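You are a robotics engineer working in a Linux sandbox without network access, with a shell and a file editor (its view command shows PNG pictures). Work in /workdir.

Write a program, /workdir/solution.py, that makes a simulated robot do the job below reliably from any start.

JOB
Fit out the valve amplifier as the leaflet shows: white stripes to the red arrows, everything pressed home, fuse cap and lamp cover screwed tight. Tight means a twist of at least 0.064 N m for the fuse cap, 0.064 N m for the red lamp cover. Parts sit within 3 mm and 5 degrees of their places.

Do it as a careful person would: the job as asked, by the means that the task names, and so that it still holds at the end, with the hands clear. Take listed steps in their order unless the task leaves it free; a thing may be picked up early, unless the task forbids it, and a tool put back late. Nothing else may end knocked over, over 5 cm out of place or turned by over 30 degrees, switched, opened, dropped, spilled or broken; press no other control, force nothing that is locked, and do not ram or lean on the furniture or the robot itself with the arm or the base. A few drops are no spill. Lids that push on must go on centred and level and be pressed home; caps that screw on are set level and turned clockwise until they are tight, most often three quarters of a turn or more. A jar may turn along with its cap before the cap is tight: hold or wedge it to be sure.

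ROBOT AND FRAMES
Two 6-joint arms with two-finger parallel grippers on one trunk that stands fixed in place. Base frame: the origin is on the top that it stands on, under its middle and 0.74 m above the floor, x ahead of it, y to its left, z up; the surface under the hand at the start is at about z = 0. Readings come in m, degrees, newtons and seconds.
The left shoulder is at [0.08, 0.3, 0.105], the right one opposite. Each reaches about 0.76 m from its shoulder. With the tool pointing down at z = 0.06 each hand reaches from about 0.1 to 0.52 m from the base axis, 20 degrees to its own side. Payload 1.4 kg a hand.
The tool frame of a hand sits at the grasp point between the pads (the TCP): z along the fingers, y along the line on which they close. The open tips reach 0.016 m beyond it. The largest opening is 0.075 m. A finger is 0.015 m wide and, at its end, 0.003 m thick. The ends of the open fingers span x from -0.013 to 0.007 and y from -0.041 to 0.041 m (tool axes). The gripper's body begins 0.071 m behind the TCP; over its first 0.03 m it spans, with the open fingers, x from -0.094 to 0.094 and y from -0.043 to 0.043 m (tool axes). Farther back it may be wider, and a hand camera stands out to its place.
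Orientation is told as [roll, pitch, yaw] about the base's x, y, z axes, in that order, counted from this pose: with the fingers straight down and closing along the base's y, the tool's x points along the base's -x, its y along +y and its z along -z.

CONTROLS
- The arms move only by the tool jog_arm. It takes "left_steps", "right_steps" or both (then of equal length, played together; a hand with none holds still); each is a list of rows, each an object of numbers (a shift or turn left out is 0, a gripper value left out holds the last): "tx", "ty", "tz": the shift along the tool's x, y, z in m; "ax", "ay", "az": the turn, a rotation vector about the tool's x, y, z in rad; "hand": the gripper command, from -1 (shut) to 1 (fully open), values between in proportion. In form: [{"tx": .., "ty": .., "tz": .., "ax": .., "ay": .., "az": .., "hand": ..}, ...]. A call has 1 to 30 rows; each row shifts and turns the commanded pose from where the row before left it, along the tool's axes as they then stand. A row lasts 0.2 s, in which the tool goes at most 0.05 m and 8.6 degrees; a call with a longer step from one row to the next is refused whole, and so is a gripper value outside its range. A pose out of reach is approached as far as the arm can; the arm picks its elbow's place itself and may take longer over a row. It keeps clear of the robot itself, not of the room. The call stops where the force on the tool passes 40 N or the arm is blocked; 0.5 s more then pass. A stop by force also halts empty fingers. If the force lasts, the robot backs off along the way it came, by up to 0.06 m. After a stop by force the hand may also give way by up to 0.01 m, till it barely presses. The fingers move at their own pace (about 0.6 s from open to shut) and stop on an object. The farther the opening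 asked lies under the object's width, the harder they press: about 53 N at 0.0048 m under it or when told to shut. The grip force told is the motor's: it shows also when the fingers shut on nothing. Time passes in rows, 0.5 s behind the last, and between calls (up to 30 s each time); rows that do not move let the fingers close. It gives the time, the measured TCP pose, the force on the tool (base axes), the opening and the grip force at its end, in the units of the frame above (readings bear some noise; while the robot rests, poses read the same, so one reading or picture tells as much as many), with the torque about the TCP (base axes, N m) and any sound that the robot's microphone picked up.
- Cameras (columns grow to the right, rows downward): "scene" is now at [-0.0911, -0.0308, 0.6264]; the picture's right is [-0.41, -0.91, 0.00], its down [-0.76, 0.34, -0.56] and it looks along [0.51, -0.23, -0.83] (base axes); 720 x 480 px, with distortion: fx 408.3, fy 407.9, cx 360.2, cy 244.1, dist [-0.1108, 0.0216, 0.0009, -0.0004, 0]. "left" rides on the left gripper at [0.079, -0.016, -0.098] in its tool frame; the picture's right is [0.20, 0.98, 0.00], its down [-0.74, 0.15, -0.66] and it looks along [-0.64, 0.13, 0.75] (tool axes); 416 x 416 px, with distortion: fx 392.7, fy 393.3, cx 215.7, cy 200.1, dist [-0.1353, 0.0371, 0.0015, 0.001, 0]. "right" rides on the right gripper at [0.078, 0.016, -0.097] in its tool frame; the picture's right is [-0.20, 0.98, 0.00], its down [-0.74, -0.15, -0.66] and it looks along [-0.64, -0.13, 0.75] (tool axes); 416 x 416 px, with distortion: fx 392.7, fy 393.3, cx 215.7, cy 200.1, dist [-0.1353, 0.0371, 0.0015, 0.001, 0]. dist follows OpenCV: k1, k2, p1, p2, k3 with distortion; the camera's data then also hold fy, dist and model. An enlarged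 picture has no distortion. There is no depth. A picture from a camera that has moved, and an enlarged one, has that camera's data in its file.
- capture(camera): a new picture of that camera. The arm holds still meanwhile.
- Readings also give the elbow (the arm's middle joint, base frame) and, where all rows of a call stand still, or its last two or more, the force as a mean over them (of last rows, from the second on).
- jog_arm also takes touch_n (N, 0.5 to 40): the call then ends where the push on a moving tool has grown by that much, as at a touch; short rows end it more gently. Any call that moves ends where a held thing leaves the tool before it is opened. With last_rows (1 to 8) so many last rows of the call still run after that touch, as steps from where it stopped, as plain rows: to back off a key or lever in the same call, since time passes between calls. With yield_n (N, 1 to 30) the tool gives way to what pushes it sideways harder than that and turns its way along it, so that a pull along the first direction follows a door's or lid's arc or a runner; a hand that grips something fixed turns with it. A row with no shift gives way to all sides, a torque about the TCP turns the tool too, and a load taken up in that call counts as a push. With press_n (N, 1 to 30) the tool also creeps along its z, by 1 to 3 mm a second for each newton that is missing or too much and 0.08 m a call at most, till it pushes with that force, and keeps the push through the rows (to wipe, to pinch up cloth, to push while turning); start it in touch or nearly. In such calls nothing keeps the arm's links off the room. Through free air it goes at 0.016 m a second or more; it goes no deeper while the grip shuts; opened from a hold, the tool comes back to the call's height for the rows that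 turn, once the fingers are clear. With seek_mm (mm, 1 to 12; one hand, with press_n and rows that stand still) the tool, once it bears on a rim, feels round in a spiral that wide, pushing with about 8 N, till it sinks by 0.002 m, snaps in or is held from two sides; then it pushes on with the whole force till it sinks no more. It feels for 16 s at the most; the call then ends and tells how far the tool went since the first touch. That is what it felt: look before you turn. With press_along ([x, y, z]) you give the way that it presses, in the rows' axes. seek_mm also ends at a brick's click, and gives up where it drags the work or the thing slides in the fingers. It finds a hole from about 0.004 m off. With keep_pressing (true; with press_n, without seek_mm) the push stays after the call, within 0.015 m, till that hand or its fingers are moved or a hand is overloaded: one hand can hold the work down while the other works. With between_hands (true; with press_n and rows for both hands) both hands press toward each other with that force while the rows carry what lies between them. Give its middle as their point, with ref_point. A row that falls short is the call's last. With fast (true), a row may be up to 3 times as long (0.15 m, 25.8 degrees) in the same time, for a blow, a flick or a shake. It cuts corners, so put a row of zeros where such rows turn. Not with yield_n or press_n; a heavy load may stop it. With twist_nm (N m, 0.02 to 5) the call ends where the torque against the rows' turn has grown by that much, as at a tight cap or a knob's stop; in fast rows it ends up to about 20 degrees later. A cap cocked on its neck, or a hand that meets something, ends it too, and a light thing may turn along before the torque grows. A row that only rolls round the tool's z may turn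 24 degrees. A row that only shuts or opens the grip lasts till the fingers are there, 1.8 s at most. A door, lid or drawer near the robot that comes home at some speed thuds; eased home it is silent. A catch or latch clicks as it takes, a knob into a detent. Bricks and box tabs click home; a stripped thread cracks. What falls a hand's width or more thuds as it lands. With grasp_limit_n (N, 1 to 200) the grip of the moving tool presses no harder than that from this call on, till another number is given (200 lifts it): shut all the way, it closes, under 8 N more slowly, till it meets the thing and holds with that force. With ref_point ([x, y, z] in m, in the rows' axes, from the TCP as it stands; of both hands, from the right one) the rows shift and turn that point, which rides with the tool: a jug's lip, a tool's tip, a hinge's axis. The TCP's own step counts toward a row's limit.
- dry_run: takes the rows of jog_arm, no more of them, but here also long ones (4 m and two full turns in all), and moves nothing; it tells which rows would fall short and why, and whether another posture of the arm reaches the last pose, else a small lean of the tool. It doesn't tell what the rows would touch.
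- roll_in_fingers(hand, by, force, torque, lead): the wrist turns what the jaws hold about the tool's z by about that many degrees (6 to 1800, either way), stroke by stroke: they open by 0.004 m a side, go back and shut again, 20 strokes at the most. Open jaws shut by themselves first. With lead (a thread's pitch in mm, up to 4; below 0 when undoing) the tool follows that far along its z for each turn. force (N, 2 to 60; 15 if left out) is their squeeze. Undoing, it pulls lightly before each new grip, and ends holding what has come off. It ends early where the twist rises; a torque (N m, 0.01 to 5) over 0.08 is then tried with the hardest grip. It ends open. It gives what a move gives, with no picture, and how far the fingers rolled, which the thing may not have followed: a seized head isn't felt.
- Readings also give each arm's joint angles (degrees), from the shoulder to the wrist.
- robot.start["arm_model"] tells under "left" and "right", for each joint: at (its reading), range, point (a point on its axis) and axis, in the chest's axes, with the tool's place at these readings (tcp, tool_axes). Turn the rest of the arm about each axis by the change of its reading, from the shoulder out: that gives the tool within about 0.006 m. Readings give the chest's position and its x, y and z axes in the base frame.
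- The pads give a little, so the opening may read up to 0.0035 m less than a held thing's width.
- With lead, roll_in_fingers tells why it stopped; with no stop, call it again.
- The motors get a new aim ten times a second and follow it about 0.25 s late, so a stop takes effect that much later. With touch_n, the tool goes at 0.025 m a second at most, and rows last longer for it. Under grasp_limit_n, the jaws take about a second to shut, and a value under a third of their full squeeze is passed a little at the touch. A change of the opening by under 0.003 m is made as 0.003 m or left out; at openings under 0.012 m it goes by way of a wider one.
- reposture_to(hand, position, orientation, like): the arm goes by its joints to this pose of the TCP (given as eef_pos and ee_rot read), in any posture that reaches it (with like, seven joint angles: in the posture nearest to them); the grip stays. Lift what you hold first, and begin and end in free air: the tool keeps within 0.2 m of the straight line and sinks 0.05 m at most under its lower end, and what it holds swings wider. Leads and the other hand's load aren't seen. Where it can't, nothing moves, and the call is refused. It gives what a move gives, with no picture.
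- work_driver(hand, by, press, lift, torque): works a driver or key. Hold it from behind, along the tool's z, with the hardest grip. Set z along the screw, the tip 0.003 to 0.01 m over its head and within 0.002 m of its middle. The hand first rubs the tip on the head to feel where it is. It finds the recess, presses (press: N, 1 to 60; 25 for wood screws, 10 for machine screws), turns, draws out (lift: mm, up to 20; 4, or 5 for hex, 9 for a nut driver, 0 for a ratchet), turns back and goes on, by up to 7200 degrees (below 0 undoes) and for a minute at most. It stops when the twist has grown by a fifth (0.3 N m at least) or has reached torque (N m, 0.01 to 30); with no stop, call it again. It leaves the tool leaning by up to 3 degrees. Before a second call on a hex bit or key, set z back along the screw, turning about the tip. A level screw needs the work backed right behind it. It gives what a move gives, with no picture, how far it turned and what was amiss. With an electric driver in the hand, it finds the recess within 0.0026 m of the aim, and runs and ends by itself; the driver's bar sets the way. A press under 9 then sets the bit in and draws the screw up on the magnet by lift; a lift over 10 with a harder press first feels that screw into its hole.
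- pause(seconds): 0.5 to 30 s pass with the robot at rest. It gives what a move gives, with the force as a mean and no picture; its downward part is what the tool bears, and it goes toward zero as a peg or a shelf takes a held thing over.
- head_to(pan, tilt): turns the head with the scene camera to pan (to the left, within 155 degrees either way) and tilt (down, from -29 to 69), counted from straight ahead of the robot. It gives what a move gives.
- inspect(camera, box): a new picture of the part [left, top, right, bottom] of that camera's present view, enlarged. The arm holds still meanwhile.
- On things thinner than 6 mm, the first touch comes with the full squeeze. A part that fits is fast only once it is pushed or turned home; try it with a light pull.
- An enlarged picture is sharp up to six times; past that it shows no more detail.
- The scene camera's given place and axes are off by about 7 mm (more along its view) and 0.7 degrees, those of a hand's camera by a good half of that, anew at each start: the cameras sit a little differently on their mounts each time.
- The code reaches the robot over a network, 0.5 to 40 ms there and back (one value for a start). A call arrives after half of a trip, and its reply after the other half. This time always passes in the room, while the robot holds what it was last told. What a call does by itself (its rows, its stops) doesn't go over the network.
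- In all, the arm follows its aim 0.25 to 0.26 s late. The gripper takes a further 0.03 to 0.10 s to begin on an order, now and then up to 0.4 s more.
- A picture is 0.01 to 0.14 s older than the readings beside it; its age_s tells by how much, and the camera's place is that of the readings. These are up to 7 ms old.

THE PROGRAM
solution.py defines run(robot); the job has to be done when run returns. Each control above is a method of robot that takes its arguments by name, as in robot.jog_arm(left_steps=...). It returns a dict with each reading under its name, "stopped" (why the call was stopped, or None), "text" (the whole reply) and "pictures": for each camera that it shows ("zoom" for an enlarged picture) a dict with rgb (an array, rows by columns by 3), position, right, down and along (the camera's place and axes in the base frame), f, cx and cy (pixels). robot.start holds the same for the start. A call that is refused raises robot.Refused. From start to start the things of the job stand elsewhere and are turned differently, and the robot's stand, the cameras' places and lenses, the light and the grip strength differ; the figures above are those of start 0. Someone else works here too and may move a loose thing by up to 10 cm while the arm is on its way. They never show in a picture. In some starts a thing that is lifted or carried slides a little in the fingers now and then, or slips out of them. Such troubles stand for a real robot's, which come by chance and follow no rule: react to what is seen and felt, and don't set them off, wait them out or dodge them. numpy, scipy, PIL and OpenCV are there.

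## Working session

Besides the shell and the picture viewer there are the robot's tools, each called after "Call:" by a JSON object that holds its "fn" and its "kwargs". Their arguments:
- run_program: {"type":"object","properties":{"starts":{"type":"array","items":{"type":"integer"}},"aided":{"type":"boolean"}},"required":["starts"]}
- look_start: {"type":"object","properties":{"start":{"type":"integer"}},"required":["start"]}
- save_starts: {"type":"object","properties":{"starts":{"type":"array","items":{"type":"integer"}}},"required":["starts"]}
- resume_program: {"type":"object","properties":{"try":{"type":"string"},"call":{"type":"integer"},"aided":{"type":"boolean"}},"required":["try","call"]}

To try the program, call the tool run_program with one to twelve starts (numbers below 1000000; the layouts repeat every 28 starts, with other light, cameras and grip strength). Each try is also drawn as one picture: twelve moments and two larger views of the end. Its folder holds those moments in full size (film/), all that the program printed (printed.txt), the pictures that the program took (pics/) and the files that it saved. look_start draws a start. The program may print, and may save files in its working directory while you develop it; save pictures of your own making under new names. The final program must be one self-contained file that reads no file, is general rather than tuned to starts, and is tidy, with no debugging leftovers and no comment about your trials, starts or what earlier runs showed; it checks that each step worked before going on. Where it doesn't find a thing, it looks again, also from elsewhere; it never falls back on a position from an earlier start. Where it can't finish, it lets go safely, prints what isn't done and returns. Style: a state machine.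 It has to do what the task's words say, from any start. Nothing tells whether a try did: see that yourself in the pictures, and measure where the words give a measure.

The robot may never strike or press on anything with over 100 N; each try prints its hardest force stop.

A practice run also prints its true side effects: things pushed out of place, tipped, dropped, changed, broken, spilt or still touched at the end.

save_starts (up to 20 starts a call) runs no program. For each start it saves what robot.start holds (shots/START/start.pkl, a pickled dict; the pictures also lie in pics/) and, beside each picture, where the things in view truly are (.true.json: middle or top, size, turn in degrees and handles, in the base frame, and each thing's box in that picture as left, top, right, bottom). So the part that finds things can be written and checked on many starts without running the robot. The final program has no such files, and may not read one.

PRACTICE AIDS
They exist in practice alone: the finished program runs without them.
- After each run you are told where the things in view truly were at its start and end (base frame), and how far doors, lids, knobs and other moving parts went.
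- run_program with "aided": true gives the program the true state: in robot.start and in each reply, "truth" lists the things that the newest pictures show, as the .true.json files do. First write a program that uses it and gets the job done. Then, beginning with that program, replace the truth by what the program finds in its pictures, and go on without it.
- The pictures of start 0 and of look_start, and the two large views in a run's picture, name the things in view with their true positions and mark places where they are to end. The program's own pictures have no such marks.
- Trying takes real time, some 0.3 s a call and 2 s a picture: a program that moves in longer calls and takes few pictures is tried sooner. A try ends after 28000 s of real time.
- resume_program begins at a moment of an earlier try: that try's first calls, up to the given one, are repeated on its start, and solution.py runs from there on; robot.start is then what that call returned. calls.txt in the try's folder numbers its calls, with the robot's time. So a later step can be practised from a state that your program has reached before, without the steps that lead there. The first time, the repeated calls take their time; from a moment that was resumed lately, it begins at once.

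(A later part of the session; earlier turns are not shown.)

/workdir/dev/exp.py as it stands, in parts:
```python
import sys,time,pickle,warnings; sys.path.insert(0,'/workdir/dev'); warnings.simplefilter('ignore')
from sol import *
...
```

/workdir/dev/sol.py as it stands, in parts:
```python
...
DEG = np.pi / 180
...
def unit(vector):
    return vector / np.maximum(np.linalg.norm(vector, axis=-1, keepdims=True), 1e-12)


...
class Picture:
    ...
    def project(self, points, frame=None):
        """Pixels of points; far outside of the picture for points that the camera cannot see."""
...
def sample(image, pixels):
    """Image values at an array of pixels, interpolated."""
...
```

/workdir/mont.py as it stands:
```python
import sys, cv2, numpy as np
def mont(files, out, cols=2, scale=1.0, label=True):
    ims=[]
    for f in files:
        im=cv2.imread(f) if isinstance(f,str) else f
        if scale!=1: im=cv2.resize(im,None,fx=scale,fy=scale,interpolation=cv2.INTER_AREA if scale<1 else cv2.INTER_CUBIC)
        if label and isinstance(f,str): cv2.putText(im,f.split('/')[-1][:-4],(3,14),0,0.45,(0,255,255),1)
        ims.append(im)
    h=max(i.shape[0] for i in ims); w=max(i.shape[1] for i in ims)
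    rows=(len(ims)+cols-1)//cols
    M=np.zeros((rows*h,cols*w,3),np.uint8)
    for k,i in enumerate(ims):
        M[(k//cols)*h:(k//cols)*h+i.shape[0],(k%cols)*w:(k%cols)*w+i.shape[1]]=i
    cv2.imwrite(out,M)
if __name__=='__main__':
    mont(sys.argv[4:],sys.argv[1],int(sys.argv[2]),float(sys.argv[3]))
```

Call:
{"fn": "run_program", "kwargs": {"starts": [8,2], "aided": true}}

```text
start 8: the program ran to its end; ended at 20 s after 41 calls; force stops 0; side effects: none; picture: runs/007_start8/film.png
truly, at the start (base frame, m): white fuse middle [0.268, -0.238, 0.024], turned -90.0 degrees; pilot bulb middle [0.083, -0.062, 0.013], turned -139.0 degrees; tall valve middle [0.125, 0.168, 0.015], turned 83.0 degrees; tall valve middle [0.149, 0.279, 0.015], turned -173.0 degrees; rectifier valve middle [0.632, 0.317, 0.017], turned -150.0 degrees; blue capacitor middle [0.53, 0.303, 0.017], turned 2.0 degrees; short valve middle [0.135, 0.072, 0.014], turned -31.0 degrees; short valve middle [0.207, 0.035, 0.014], turned -65.0 degrees; short valve middle [0.335, 0.295, 0.046], turned -91.0 degrees; valve shield middle [0.469, -0.326, 0.025], turned -47.0 degrees; valve shield middle [0.316, -0.245, 0.026], turned -144.0 degrees; valve shield middle [0.614, -0.277, 0.018], turned 136.0 degrees; fuse cap middle [0.125, -0.181, 0.009], turned -10.0 degrees; red lamp cover middle [0.285, -0.383, 0.009], turned -55.0 degrees; cream knob middle [0.152, -0.282, 0.009], turned 39.0 degrees; cream knob middle [0.185, -0.129, 0.009], turned -129.0 degrees
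truly, at the end (base frame, m): rectifier valve middle [0.632, 0.317, 0.017], turned -150.0 degrees; blue capacitor middle [0.53, 0.303, 0.017], turned 2.0 degrees; short valve middle [0.335, 0.295, 0.046], turned -91.0 degrees

start 2: the program ran to its end; ended at 21 s after 45 calls; force stops 0; side effects: none; picture: runs/007_start2/film.png
truly, at the start (base frame, m): white fuse middle [0.268, -0.188, 0.024], turned -90.0 degrees; pilot bulb middle [0.397, -0.225, 0.021], turned 85.0 degrees; tall valve middle [0.161, 0.404, 0.015], turned 171.0 degrees; tall valve middle [0.391, 0.329, 0.058], turned -90.0 degrees; rectifier valve middle [0.204, 0.466, 0.017], turned 93.0 degrees; blue capacitor middle [0.514, 0.323, 0.017], turned -17.0 degrees; blue capacitor middle [0.47, 0.249, 0.017], turned 152.0 degrees; short valve middle [0.206, 0.201, 0.014], turned -166.0 degrees; short valve middle [0.136, 0.022, 0.014], turned 166.0 degrees; short valve middle [0.573, 0.398, 0.014], turned 95.0 degrees; valve shield middle [0.549, -0.231, 0.018], turned -41.0 degrees; valve shield middle [0.472, -0.112, 0.018], turned -27.0 degrees; valve shield middle [0.049, -0.149, 0.018], turned 138.0 degrees; fuse cap middle [0.145, -0.227, 0.009], turned 176.0 degrees; red lamp cover middle [0.281, -0.217, 0.016], turned 15.0 degrees; cream knob middle [0.439, -0.354, 0.009], turned -171.0 degrees
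truly, at the end (base frame, m): tall valve middle [0.391, 0.329, 0.058], turned -90.0 degrees; blue capacitor middle [0.514, 0.323, 0.017], turned -17.0 degrees; blue capacitor middle [0.47, 0.249, 0.017], turned 152.0 degrees; short valve middle [0.573, 0.398, 0.014], turned 95.0 degrees; valve shield middle [0.549, -0.231, 0.018], turned -41.0 degrees
```

```bash
cd /workdir; grep -h "chassis\|rack\|tray\|leaflet\|board" runs/007_start*/log.txt | cut -c1-260; cat > /tmp/r.py <<'E'
import sys,pickle; sys.path.insert(0,'/workdir/dev'); sys.path.insert(0,'/workdir')
from sol import *
from mont import mont
ims=[]
for st in (8,2):
  for k,(o,p) in enumerate(pickle.load(open(f'/workdir/runs/007_start{st}/rec.pkl','rb'))):
    if 'centre' not in o: continue
    c=np.array(o['centre']); y=(o['yaw']-90)*DEG; t=o['tilt']*DEG; a=np.array([np.cos(y)*np.sin(t),np.sin(y)*np.sin(t),np.cos(t)])
    v=unit(p.frame[:3,3]-c); b=unit(np.cross(a,v))
    u,w=np.meshgrid(np.arange(-130,130)*.0005,np.arange(-50,50)*.0005)
    im=sample(p.rgb,p.project(c+u[...,None]*a+w[...,None]*b))[...,::-1]; im=np.clip(im*1.3,0,255).astype(np.uint8)
    cv2.putText(im,'%d %d %s %d'%(st,k,o['name'],np.arccos(v@a)/DEG),(2,10),0,.4,(0,255,255)); ims.append(im)
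mont(ims,'/tmp/a.png',5)
E
rm /tmp/a.png; python3 /tmp/r.py
```

```text
(no output)
```

View /tmp/a.png

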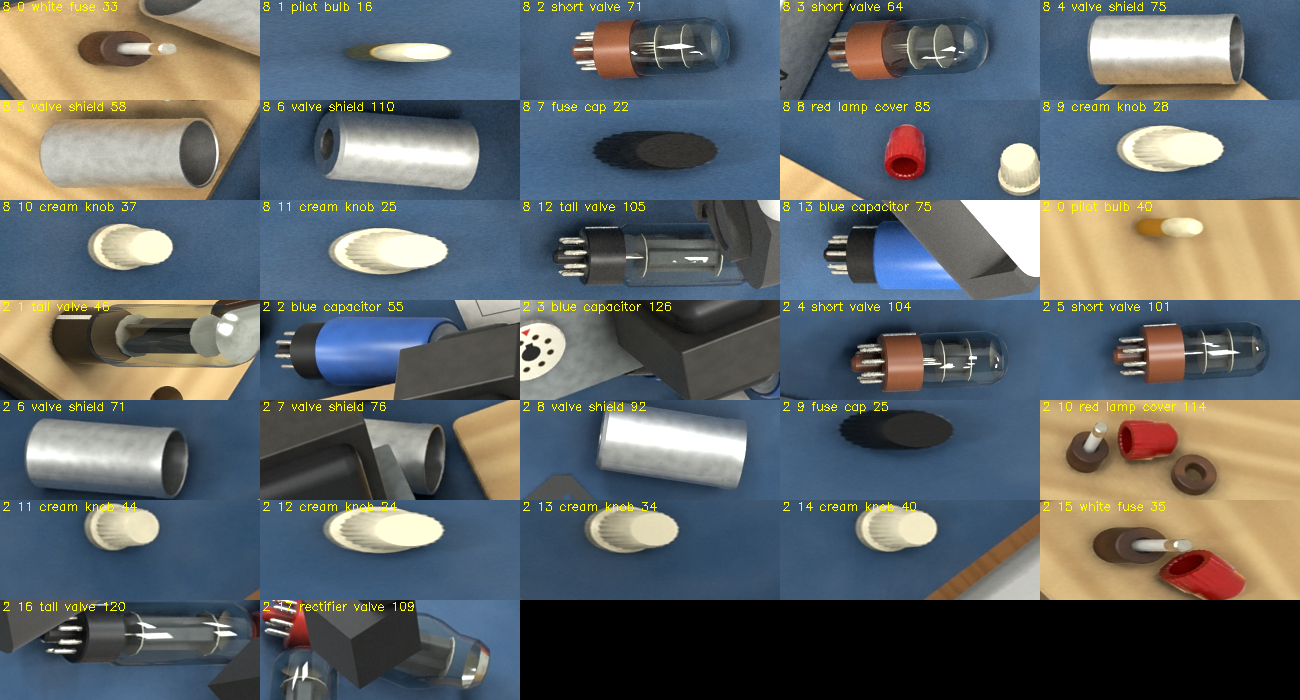

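```bash
cd /workdir; ls; ls src dev runs; wc -l src/*
```

```text
build.sh
dev
mont.py
pics
runs
shots
solution.py
src
start0
dev:
__pycache__
e1.py
exp.py
kin0.py
sol.py

runs:
003_start0
004_start0
004_start1
004_start2
004_start3
004_start4
004_start5
004_start6
004_start7
005_start0
006_start0
006_start2
007_start2
007_start8

src:
10_geometry.py
20_calibration.py
30_rig.py
  166 src/10_geometry.py
  292 src/20_calibration.py
  157 src/30_rig.py
  615 total
```

```bash
cd /workdir; cat src/10_geometry.py src/20_calibration.py
```

```text
"""Fits out the valve amplifier in the order of its leaflet."""
import itertools
from dataclasses import dataclass, field

import cv2
import numpy as np
from scipy.spatial.transform import Rotation

# ----------------------------------------------------------------------------
# Geometry and kinematics (metres and radians; poses are 4 x 4 matrices)
# ----------------------------------------------------------------------------

DEG = np.pi / 180
UP = np.array([0.0, 0.0, 1.0])
TOOL_DOWN = np.diag([-1.0, 1.0, -1.0])
SIDES = {"left": 1, "right": -1}
JOINT_LOW = np.array([-148, -88, 2, -88, 2, -118]) * DEG
JOINT_HIGH = np.array([173, 118, 175, 88, 178, 118]) * DEG
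SHOULDER_OFFSET, UPPER_ARM, FOREARM, WRIST_DROP = 0.02, 0.264, (0.245, 0.0, 0.06), 0.074
WRIST_TO_TCP = np.array([-0.044, 0.0, -0.1663])


class Trouble(Exception):
    """A step has not worked."""


def axis_turn(axis, angle):
    """Rotation matrices about the x, y or z axis (0, 1, 2) for one angle or an array of them."""
    angle = np.asarray(angle, float)
    i, j = (axis + 1) % 3, (axis + 2) % 3
    turn = np.zeros(angle.shape + (3, 3))
    turn[..., axis, axis] = 1
    turn[..., i, i] = turn[..., j, j] = np.cos(angle)
    turn[..., j, i] = np.sin(angle)
    turn[..., i, j] = -turn[..., j, i]
    return turn


def pose(turn=np.eye(3), place=(0.0, 0.0, 0.0)):
    turn, place = np.asarray(turn), np.asarray(place)
    result = np.zeros(np.broadcast_shapes(turn.shape[:-2], place.shape[:-1]) + (4, 4))
    result[..., :3, :3], result[..., :3, 3], result[..., 3, 3] = turn, place, 1
    return result


def flat_pose(x, y, yaw, z=0.0):
    return pose(axis_turn(2, yaw), (x, y, z))


def inverse(frame):
    back = np.swapaxes(frame[..., :3, :3], -1, -2)
    return pose(back, -(back @ frame[..., :3, 3:])[..., 0])


def apply(frame, points):
    return np.asarray(points, float) @ np.swapaxes(frame[..., :3, :3], -1, -2) + (
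        frame[..., None, :3, 3] if frame.ndim > 2 else frame[:3, 3])


def shifted(frame, shift):
    result = np.array(frame)
    result[..., :3, 3] += shift
    return result


def from_step(step):
    """The pose made by a shift and a rotation vector."""
    return pose(cv2.Rodrigues(np.asarray(step[3:], float))[0], step[:3])


def step_between(start, end):
    """Shift and rotation vector from one pose to another, in the axes of the first."""
    change = inverse(start) @ end
    return np.concatenate([change[..., :3, 3], Rotation.from_matrix(change[..., :3, :3]).as_rotvec()], -1)


def unit(vector):
    return vector / np.maximum(np.linalg.norm(vector, axis=-1, keepdims=True), 1e-12)


def wrap(angle):
    return (angle + np.pi) % (2 * np.pi) - np.pi


def heading(vector):
    return np.arctan2(vector[..., 1], vector[..., 0])


def along_axis(axis, place, hint=UP):
    """A pose whose z is the axis and whose x lies toward the hint."""
    z = unit(np.asarray(axis, float))
    if abs(z @ unit(np.asarray(hint, float))) > 0.99:
        hint = np.eye(3)[np.argmin(abs(z))]
    x = unit(hint - z * (z @ hint))
    return pose(np.column_stack([x, np.cross(z, x), z]), place)


def arm_root(side):
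    return np.array([0.06, 0.3 * SIDES[side], 0.105])


def link_frames(side, joints):
    """Frames of the upper arm, forearm, wrist, wrist's end and tool."""
    sign, q = SIDES[side], np.moveaxis(np.asarray(joints), -1, 0)
    turn = axis_turn(2, -sign * q[0])
    place = arm_root(side) + turn[..., 0] * SHOULDER_OFFSET
    frames = []
    for bend, link in ((q[1], (0, 0, UPPER_ARM)), (q[2] - np.pi / 2, FOREARM), (q[3] - np.pi / 2, (0, 0, -WRIST_DROP))):
        turn = turn @ axis_turn(1, bend)
        frames.append(pose(turn, place))
        place = place + turn @ np.array(link)
    turn = turn @ axis_turn(0, sign * (q[4] - np.pi / 2))
    frames.append(pose(turn, place))
    turn = turn @ axis_turn(2, sign * q[5])
    return frames + [pose(turn @ TOOL_DOWN, place + turn @ WRIST_TO_TCP)]


def tool_pose(side, joints):
    return link_frames(side, joints)[-1]


def joints_for(side, tool):
    """Elbow-up joint angles for tool poses; not a number where the arm is too short."""
    sign, turn = SIDES[side], tool[..., :3, :3] @ TOOL_DOWN
    wrist = tool[..., :3, 3] - turn @ WRIST_TO_TCP - arm_root(side)
    swing = heading(wrist)
    rest = axis_turn(2, -swing) @ turn
    pitch = np.arctan2(rest[..., 0, 2], rest[..., 2, 2])
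    out = np.hypot(wrist[..., 0], wrist[..., 1]) - SHOULDER_OFFSET + WRIST_DROP * np.sin(pitch)
    up = wrist[..., 2] + WRIST_DROP * np.cos(pitch)
    fore = np.linalg.norm(FOREARM)
    cosine = (out ** 2 + up ** 2 - UPPER_ARM ** 2 - fore ** 2) / (2 * UPPER_ARM * fore)
    bend = np.arccos(np.where(abs(cosine) <= 1, cosine, np.nan))
    shoulder = np.arctan2(out, up) - np.arctan2(fore * np.sin(bend), UPPER_ARM + fore * cosine)
    elbow = bend + np.arctan2(FOREARM[2], FOREARM[0])
    return np.stack([-sign * swing, shoulder, elbow, pitch + np.pi - shoulder - elbow,
                     np.pi / 2 - sign * np.arcsin(np.clip(rest[..., 1, 2], -1, 1)),
                     sign * np.arctan2(rest[..., 1, 0], rest[..., 1, 1])], -1)


def joint_margin(joints):
    """How far a posture is from the joints' ends and from the stretched or sideways-locked arm."""
    low = np.maximum(JOINT_LOW, np.array([-148, -88, 30, -88, 12, -118]) * DEG)
    high = np.minimum(JOINT_HIGH, np.array([173, 118, 175, 88, 168, 118]) * DEG)
    return np.nan_to_num(np.minimum(joints - low, high - joints).min(-1), nan=-1.0)


def gravity_torques(side, joints):
    """Rough torque of the arm's own weight about each joint."""
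    upper, fore, wrist, end, tool = link_frames(side, joints)
    places = [frame[:3, 3] for frame in (upper, fore, wrist, end)]
    masses = [(1.3, (places[0] + places[1]) / 2), (1.0, (places[1] + places[2]) / 2),
              (0.8, (places[2] + places[3]) / 2), (0.75, places[3] + 0.07 * tool[:3, 2])]
    axes = [upper[:3, 1]] * 3 + [end[:3, 0] * SIDES[side]]
    torques = np.zeros(6)
    for k, (place, axis) in enumerate(zip(places, axes)):
        lever = sum(mass * (centre - place) for mass, centre in masses[k:])
        torques[k + 1] = 9.81 * (lever[0] * axis[1] - lever[1] * axis[0])
    return torques


def slopes(function, point, size=1e-5):
    """Value and Jacobian of a function, by differences."""
    value = function(point)
    return value, np.stack([(function(point + size * e) - value) / size for e in np.eye(len(point))], -1)


# ----------------------------------------------------------------------------
# Pictures, and the calibration of arms and cameras against the chassis
# ----------------------------------------------------------------------------

DECK_Z, SOCKET_Z = 0.0555, 0.059
FRONT_SOCKETS = [(-0.002, y) for y in (0.136, 0.074, 0.012, -0.062, -0.124)]
BACK_SOCKETS = [(0.062, y) for y in (0.096, 0.034, -0.032)]
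SHAFTS = [(-0.0635, y) for y in (0.150, 0.098, 0.046, -0.006)]
PIN_HOLES = [(0.00875 * np.cos(a), 0.00875 * np.sin(a)) for a in np.arange(22.5, 360, 45) * DEG]
DIAL_DOTS = [(0.017 * np.cos(a), 0.017 * np.sin(a)) for a in np.arange(-120, 121, 30) * DEG]


class Picture:
    """A picture with its lens and the best known pose of its camera."""

    def __init__(self, camera, data):
        self.camera, self.rgb = camera, np.asarray(data["rgb"])
        self.size = np.array(self.rgb.shape[1::-1])
        self.focal = np.array([data["f"], data.get("fy", data["f"])])
        self.centre = np.array([data["cx"], data["cy"]])
        self.distortion = np.asarray(data.get("dist", np.zeros(5)), float)
        left, _, right = np.linalg.svd(np.column_stack([data["right"], data["down"], data["along"]]))
        self.told = pose(left @ right, data["position"])
        self.frame = self.told

    def project(self, points, frame=None):
        """Pixels of points; far outside of the picture for points that the camera cannot see."""
        frame = self.frame if frame is None else frame
        local = (np.asarray(points) - frame[:3, 3]) @ frame[:3, :3]
        depth = np.maximum(local[..., 2], 1e-4)
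        x, y = local[..., 0] / depth, local[..., 1] / depth
        square = x * x + y * y
        if self.distortion.any():
            k1, k2, p1, p2 = self.distortion[:4]
            gain = 1 + np.minimum(square, 2.5) * (k1 + k2 * np.minimum(square, 2.5))
            x, y = (x * gain + 2 * p1 * x * y + p2 * (square + 2 * x * x),
                    y * gain + 2 * p2 * x * y + p1 * (square + 2 * y * y))
        pixels = np.stack([x, y], -1) * self.focal + self.centre
        return np.where(((local[..., 2] > 0.01) & (square < 3))[..., None], pixels, -1e4)

    def rays(self, pixels):
        lens = np.array([[self.focal[0], 0, self.centre[0]], [0, self.focal[1], self.centre[1]], [0, 0, 1]])
        flat = cv2.undistortPointsIter(np.reshape(pixels, (-1, 1, 2)).astype(float), lens, self.distortion,
                                       None, None, (cv2.TERM_CRITERIA_COUNT, 20, 0))[:, 0]
        return np.column_stack([flat, np.ones(len(flat))]) @ self.frame[:3, :3].T

    def on_level(self, pixels, z):
        rays = self.rays(pixels)
        return self.frame[:3, 3] + rays * (z - self.frame[2, 3]) / rays[:, 2:]

    def holds(self, pixels, border=1):
        return np.all((pixels >= border) & (pixels <= self.size - 1 - border), -1)

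    def scale_at(self, point):
        """Metres for each pixel at that point."""
        return np.linalg.norm(point - self.frame[:3, 3], axis=-1) / self.focal[0]


def sample(image, pixels):
    """Image values at an array of pixels, interpolated."""
    flat = pixels.reshape(-1, 2).astype(np.float32)
    width = 1024
    padded = np.resize(flat, (-(-len(flat) // width) * width, 2)).reshape(-1, width, 2)
    values = cv2.remap(image, padded, None, cv2.INTER_LINEAR, borderMode=cv2.BORDER_REPLICATE)
    return values.reshape((-1,) + image.shape[2:])[:len(flat)].reshape(pixels.shape[:-1] + image.shape[2:])


def level_grid(x_range, y_range, z, step):
    x, y = np.meshgrid(np.arange(*x_range, step), np.arange(*y_range, step), indexing="ij")
    return np.stack([x, y, np.full(x.shape, z)], -1)


def peak_of(scores):
    """Best score and its place between the cells, or None where that lies on the border."""
    i, j = np.unravel_index(np.argmax(scores), scores.shape)
    if not (0 < i < scores.shape[0] - 1 and 0 < j < scores.shape[1] - 1):
        return None
    place = []
    for k, (a, b, c) in ((i, scores[i - 1:i + 2, j]), (j, scores[i, j - 1:j + 2])):
        place.append(k + 0.5 * (a - c) / min(a - 2 * b + c, -1e-9))
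    return scores[i, j], np.array(place)


def pattern(half, step, ground, discs):
    """A square drawing of discs, each given as x, y, radius and shade."""
    cells = np.arange(-round(half / step), round(half / step) + 1) * step
    drawing = np.full((len(cells), len(cells)), ground, np.float32)
    for x, y, radius, shade in discs:
        cover = np.clip((radius - np.hypot(cells[:, None] - x, cells - y)) / (1.5 * step) + 0.5, 0, 1)
        drawing += (cover * (shade - drawing)).astype(np.float32)
    return drawing


def find_pattern(picture, grey, frame, centre, drawing, step, reach, least):
    """The pixel at which a flat pattern shows that is expected round a point of the frame."""
    cells = np.arange(-(len(drawing) // 2 + round(reach / step)), len(drawing) // 2 + round(reach / step) + 1) * step
    grid = np.stack(np.broadcast_arrays(cells[:, None], cells, 0.0), -1) + centre
    pixels = picture.project(apply(frame, grid))
    patch = sample(grey, pixels)
    found = peak_of(cv2.matchTemplate(patch, drawing, cv2.TM_CCOEFF_NORMED))
    if found is None or found[0] < least or patch.std() < 6:
        return None
    pixel = picture.project(apply(frame, centre + np.append(found[1] - round(reach / step), 0) * step))
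    return pixel if picture.holds(pixel, 0.6 * step * len(drawing) / 2 / picture.scale_at(apply(frame, centre))) else None


def chassis_marks(picture, chassis, reach=None):
    """Points of the chassis and their pixels: whole sockets and dials within a reach, else single holes and dots."""
    grey = picture.rgb.min(2).astype(np.float32)
    if reach:
        step = 0.0006
        socket = pattern(0.019, step, 0.5, [(0, 0, 0.0158, 1), (0, 0, 0.0042, 0), (-0.004, 0, 0.002, 0)]
                         + [(x, y, 0.0014, 0.1) for x, y in PIN_HOLES])
        dial = cv2.GaussianBlur(pattern(0.019, step, 0, [(x, y, 0.0014, 1) for x, y in DIAL_DOTS]), (0, 0), 1)
        wanted = [((x, y, SOCKET_Z), socket, 0.7) for x, y in FRONT_SOCKETS + BACK_SOCKETS]
        wanted += [((x, y, DECK_Z), dial, 0.45) for x, y in SHAFTS]
    else:
        step, reach = 0.0003, 0.0018
        hole = cv2.GaussianBlur(pattern(0.0027, step, 1, [(0, 0, 0.0014, 0)]), (0, 0), 1)
        dot = cv2.GaussianBlur(pattern(0.003, step, 0, [(0, 0, 0.001, 1)]), (0, 0), 1.3)
        wanted = [((x + u, y + v, SOCKET_Z), hole, 0.8) for x, y in FRONT_SOCKETS + BACK_SOCKETS for u, v in PIN_HOLES]
        wanted += [((x + u, y + v, DECK_Z), dot, 0.8) for x, y in SHAFTS for u, v in DIAL_DOTS]
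    points, pixels = [], []
    for centre, drawing, least in wanted:
        place = apply(chassis, centre)
        if unit(picture.frame[:3, 3] - place)[2] > 0.2 and picture.holds(picture.project(place), 0):
            pixel = find_pattern(picture, grey, chassis, np.array(centre), drawing, step, reach, least)
            if pixel is not None:
                points.append(centre)
                pixels.append(pixel)
    return np.reshape(points, (-1, 3)), np.reshape(pixels, (-1, 2))


class Calibration:
    """A Kalman filter over the chassis' pose, the cameras' mounts and the errors of the joints.

    Each camera also has a passing error that is forgotten as its joints move on, so that
    the latest look at the chassis counts most while the arm stays near that posture.
    """

    PASSING = {"scene": np.array([3e-4] * 3 + [0.03 * DEG] * 3), "arm": np.array([0.1, 0.06, 0.06, 0.12, 0.14, 0.1]) * DEG}
    MOUNT_SPREAD = [0.003, 0.003, 0.008] + [0.35 * DEG] * 3

    def __init__(self, start):
        blocks = {"chassis": ([0, 0, 0], [0.02, 0.02, 0.05]),
                  "scene mount": ([0] * 6, [0.005, 0.005, 0.015] + [0.6 * DEG] * 3),
                  "scene passing": ([0] * 6, self.PASSING["scene"])}
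        self.nominal_mount, self.joints, self.play = {}, {}, {}
        for side in SIDES:
            blocks[side + " mount"] = ([0] * 6, self.MOUNT_SPREAD)
            blocks[side + " zero"] = ([0] * 6, np.array([0.7, 0.7, 0.7, 1.5, 1.5, 2.5]) * DEG)
            blocks[side + " flex"] = (np.array([0, 0.03, 0.03, 0.3, 0.3, 0]) * DEG, np.array([0, 0.05, 0.05, 0.3, 0.3, 0]) * DEG)
            blocks[side + " play"] = (np.array([0.12, 0.03, 0.02, 0.02, 0.05, 0.04]) * DEG,
                                      np.array([0.06, 0.02, 0.02, 0.04, 0.05, 0.05]) * DEG)
            blocks[side + " sag"] = (np.array([0, 0, 0, 0.11, 0.15, 0]) * DEG, np.array([0, 0, 0, 0.1, 0.1, 0]) * DEG)
            blocks[side + " passing"] = ([0] * 6, self.PASSING["arm"])
            tool = read_tool(start, side)
            self.nominal_mount[side] = inverse(tool) @ Picture(side, start["pictures"][side]).told
            self.joints[side], self.play[side] = joints_for(side, tool), np.zeros(6)
        ends = np.cumsum([len(mean) for mean, _ in blocks.values()])
        self.at = {name: np.arange(end - len(blocks[name][0]), end) for name, end in zip(blocks, ends)}
        self.state = np.concatenate([mean for mean, _ in blocks.values()]).astype(float)
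        self.covariance = np.diag(np.concatenate([spread for _, spread in blocks.values()]) ** 2 + 1e-14)

    @property
    def chassis(self):
        return flat_pose(*self.state[self.at["chassis"]])

    def forget(self, block, kept, spread):
        index = self.at[block]
        self.state[index] *= kept
        gain = np.ones(len(self.state))
        gain[index] = kept
        self.covariance *= np.outer(gain, gain)
        self.covariance[index, index] += (1 - np.square(kept)) * np.square(spread)

    def place_chassis(self, x, y, yaw):
        self.forget("chassis", 0.0, [0.015, 0.015, 0.04])
        self.state[self.at["chassis"]] = x, y, yaw

    def head_moved(self):
        self.forget("scene passing", 0.0, self.PASSING["scene"])

    def arm_moved(self, side, joints):
        change = joints - self.joints[side]
        self.joints[side] = joints
        self.play[side] = np.clip(self.play[side] - change / (0.15 * DEG), -1, 1)
        self.forget(side + " passing", np.exp(-abs(change) / (12 * DEG)), self.PASSING["arm"])

    def joint_errors(self, side, torques, state=None):
        state = self.state if state is None else state
        zero, flex, play, sag, passing = (state[self.at[f"{side} {name}"]] for name in ("zero", "flex", "play", "sag", "passing"))
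        return zero + flex * torques + play * self.play[side] + sag * np.tanh(torques / 0.1) + passing

    def true_joints(self, side, read):
        return read + self.joint_errors(side, gravity_torques(side, read))

    def read_joints(self, side, true):
        rough = true - self.joint_errors(side, gravity_torques(side, true))
        return true - self.joint_errors(side, gravity_torques(side, rough))

    def mount(self, side, state=None):
        state = self.state if state is None else state
        return self.nominal_mount[side] @ from_step(state[self.at[side + " mount"]])

    def camera_model(self, picture):
        """The camera's true pose as a function of the filter's state."""
        side = picture.camera
        if side == "scene":
            return lambda state: picture.told @ from_step(state[self.at["scene mount"]] + state[self.at["scene passing"]])
        read = joints_for(side, picture.told @ inverse(self.nominal_mount[side]))
        torques = gravity_torques(side, read)
        return lambda state: tool_pose(side, read + self.joint_errors(side, torques, state)) @ self.mount(side, state)

    def locate(self, picture):
        picture.frame = self.camera_model(picture)(self.state)

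    def fitted(self, picture, points, pixels, noise):
        """State, covariance and pixel misses after taking in where points of the chassis show."""
        camera = self.camera_model(picture)
        used = np.concatenate([index for name, index in self.at.items() if name.startswith((picture.camera, "chassis"))])
        state, weights = self.state.copy(), np.ones(len(points))

        def seen_from(values):
            trial = state.copy()
            trial[used] = values
            return inverse(flat_pose(*trial[self.at["chassis"]])) @ camera(trial)

        for turn in range(4):
            frame = seen_from(state[used])
            if turn < 2:
                moves = np.zeros((6, len(state)))
                moves[:, used] = step_between(frame, np.array([seen_from(state[used] + 1e-5 * e) for e in np.eye(len(used))])).T / 1e-5
            expected, pixel_slopes = slopes(lambda step: picture.project(points, frame @ from_step(step)), np.zeros(6))
            misses = np.linalg.norm(pixels - expected, axis=1)
            if turn:
                weights = 1 / (1 + (misses / (2.5 * noise)) ** 2) ** 2
            scale = (np.sqrt(weights) / noise)[:, None]
            rows, triangle = np.linalg.qr((pixel_slopes * scale[..., None]).reshape(-1, 6))
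            measure = triangle @ moves
            gain = np.linalg.solve(measure @ self.covariance @ measure.T + np.eye(len(measure)), measure @ self.covariance).T
            state = self.state + gain @ (rows.T @ ((pixels - expected) * scale).ravel() + measure @ (state - self.state))
        covariance = self.covariance - gain @ measure @ self.covariance
        return state, (covariance + covariance.T) / 2, misses

    def take_in(self, picture, reach=None):
        """Refines the calibration from a picture of the chassis; returns how many marks agree."""
        self.locate(picture)
        chassis, count = self.chassis, 0
        scale = picture.scale_at(chassis[:3, 3] + UP * DECK_Z)
        for search in ([reach, 0.004] if reach else []):
            points, pixels = chassis_marks(picture, chassis, search)
            if len(points) < 2:
                break
            state = self.fitted(picture, points, pixels, max(0.0008 / scale, 0.5))[0]
            picture.frame, chassis = self.camera_model(picture)(state), flat_pose(*state[self.at["chassis"]])
        points, pixels = chassis_marks(picture, chassis)
        if len(points) >= 5:
            noise = max(0.00015 / scale, 0.35)
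            state, covariance, misses = self.fitted(picture, points, pixels, noise)
            count = int(np.sum(misses < 2.5 * noise))
            if count >= max(5, 0.6 * len(points)):
                self.state, self.covariance = state, covariance
            else:
                count = 0
        self.locate(picture)
        return count


def read_tool(reply, side):
    turn = Rotation.from_euler("xyz", reply[side + "_ee_rot"], degrees=True).as_matrix()
    return pose(turn @ TOOL_DOWN, reply[side + "_eef_pos"])


def find_chassis(picture):
    """The chassis' x, y and yaw from its eight white sockets in a wide picture, or None."""
    step = 0.003
    grid = level_grid((0.0, 0.8), (-0.8, 0.8), SOCKET_Z, step)
    pixels = picture.project(grid)
    grey = sample(picture.rgb.min(2).astype(np.float32), pixels) * picture.holds(pixels)
    socket = pattern(0.024, step, 0.5, [(0, 0, 0.0158, 1), (0, 0, 0.005, 0.4)])
    match = cv2.matchTemplate(np.pad(grey.astype(np.float32), len(socket) // 2), socket, cv2.TM_CCOEFF_NORMED)
    match = cv2.dilate(np.clip(np.nan_to_num(match), 0, 1), np.ones((2, 2))) ** 2
    best = (0.0, None)
    for yaw in np.arange(-45, 45.1, 1.5) * DEG:
        offsets = np.round(np.array(FRONT_SOCKETS + BACK_SOCKETS) @ axis_turn(2, yaw)[:2, :2].T / step).astype(int)
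        total = sum(np.roll(match, -offset, (0, 1)) for offset in offsets)
        cell = np.unravel_index(np.argmax(total), total.shape)
        best = max(best, (total[cell], (*grid[cell][:2], yaw)), key=lambda entry: entry[0])
    return best[1] if best[0] > 2.5 else None
```

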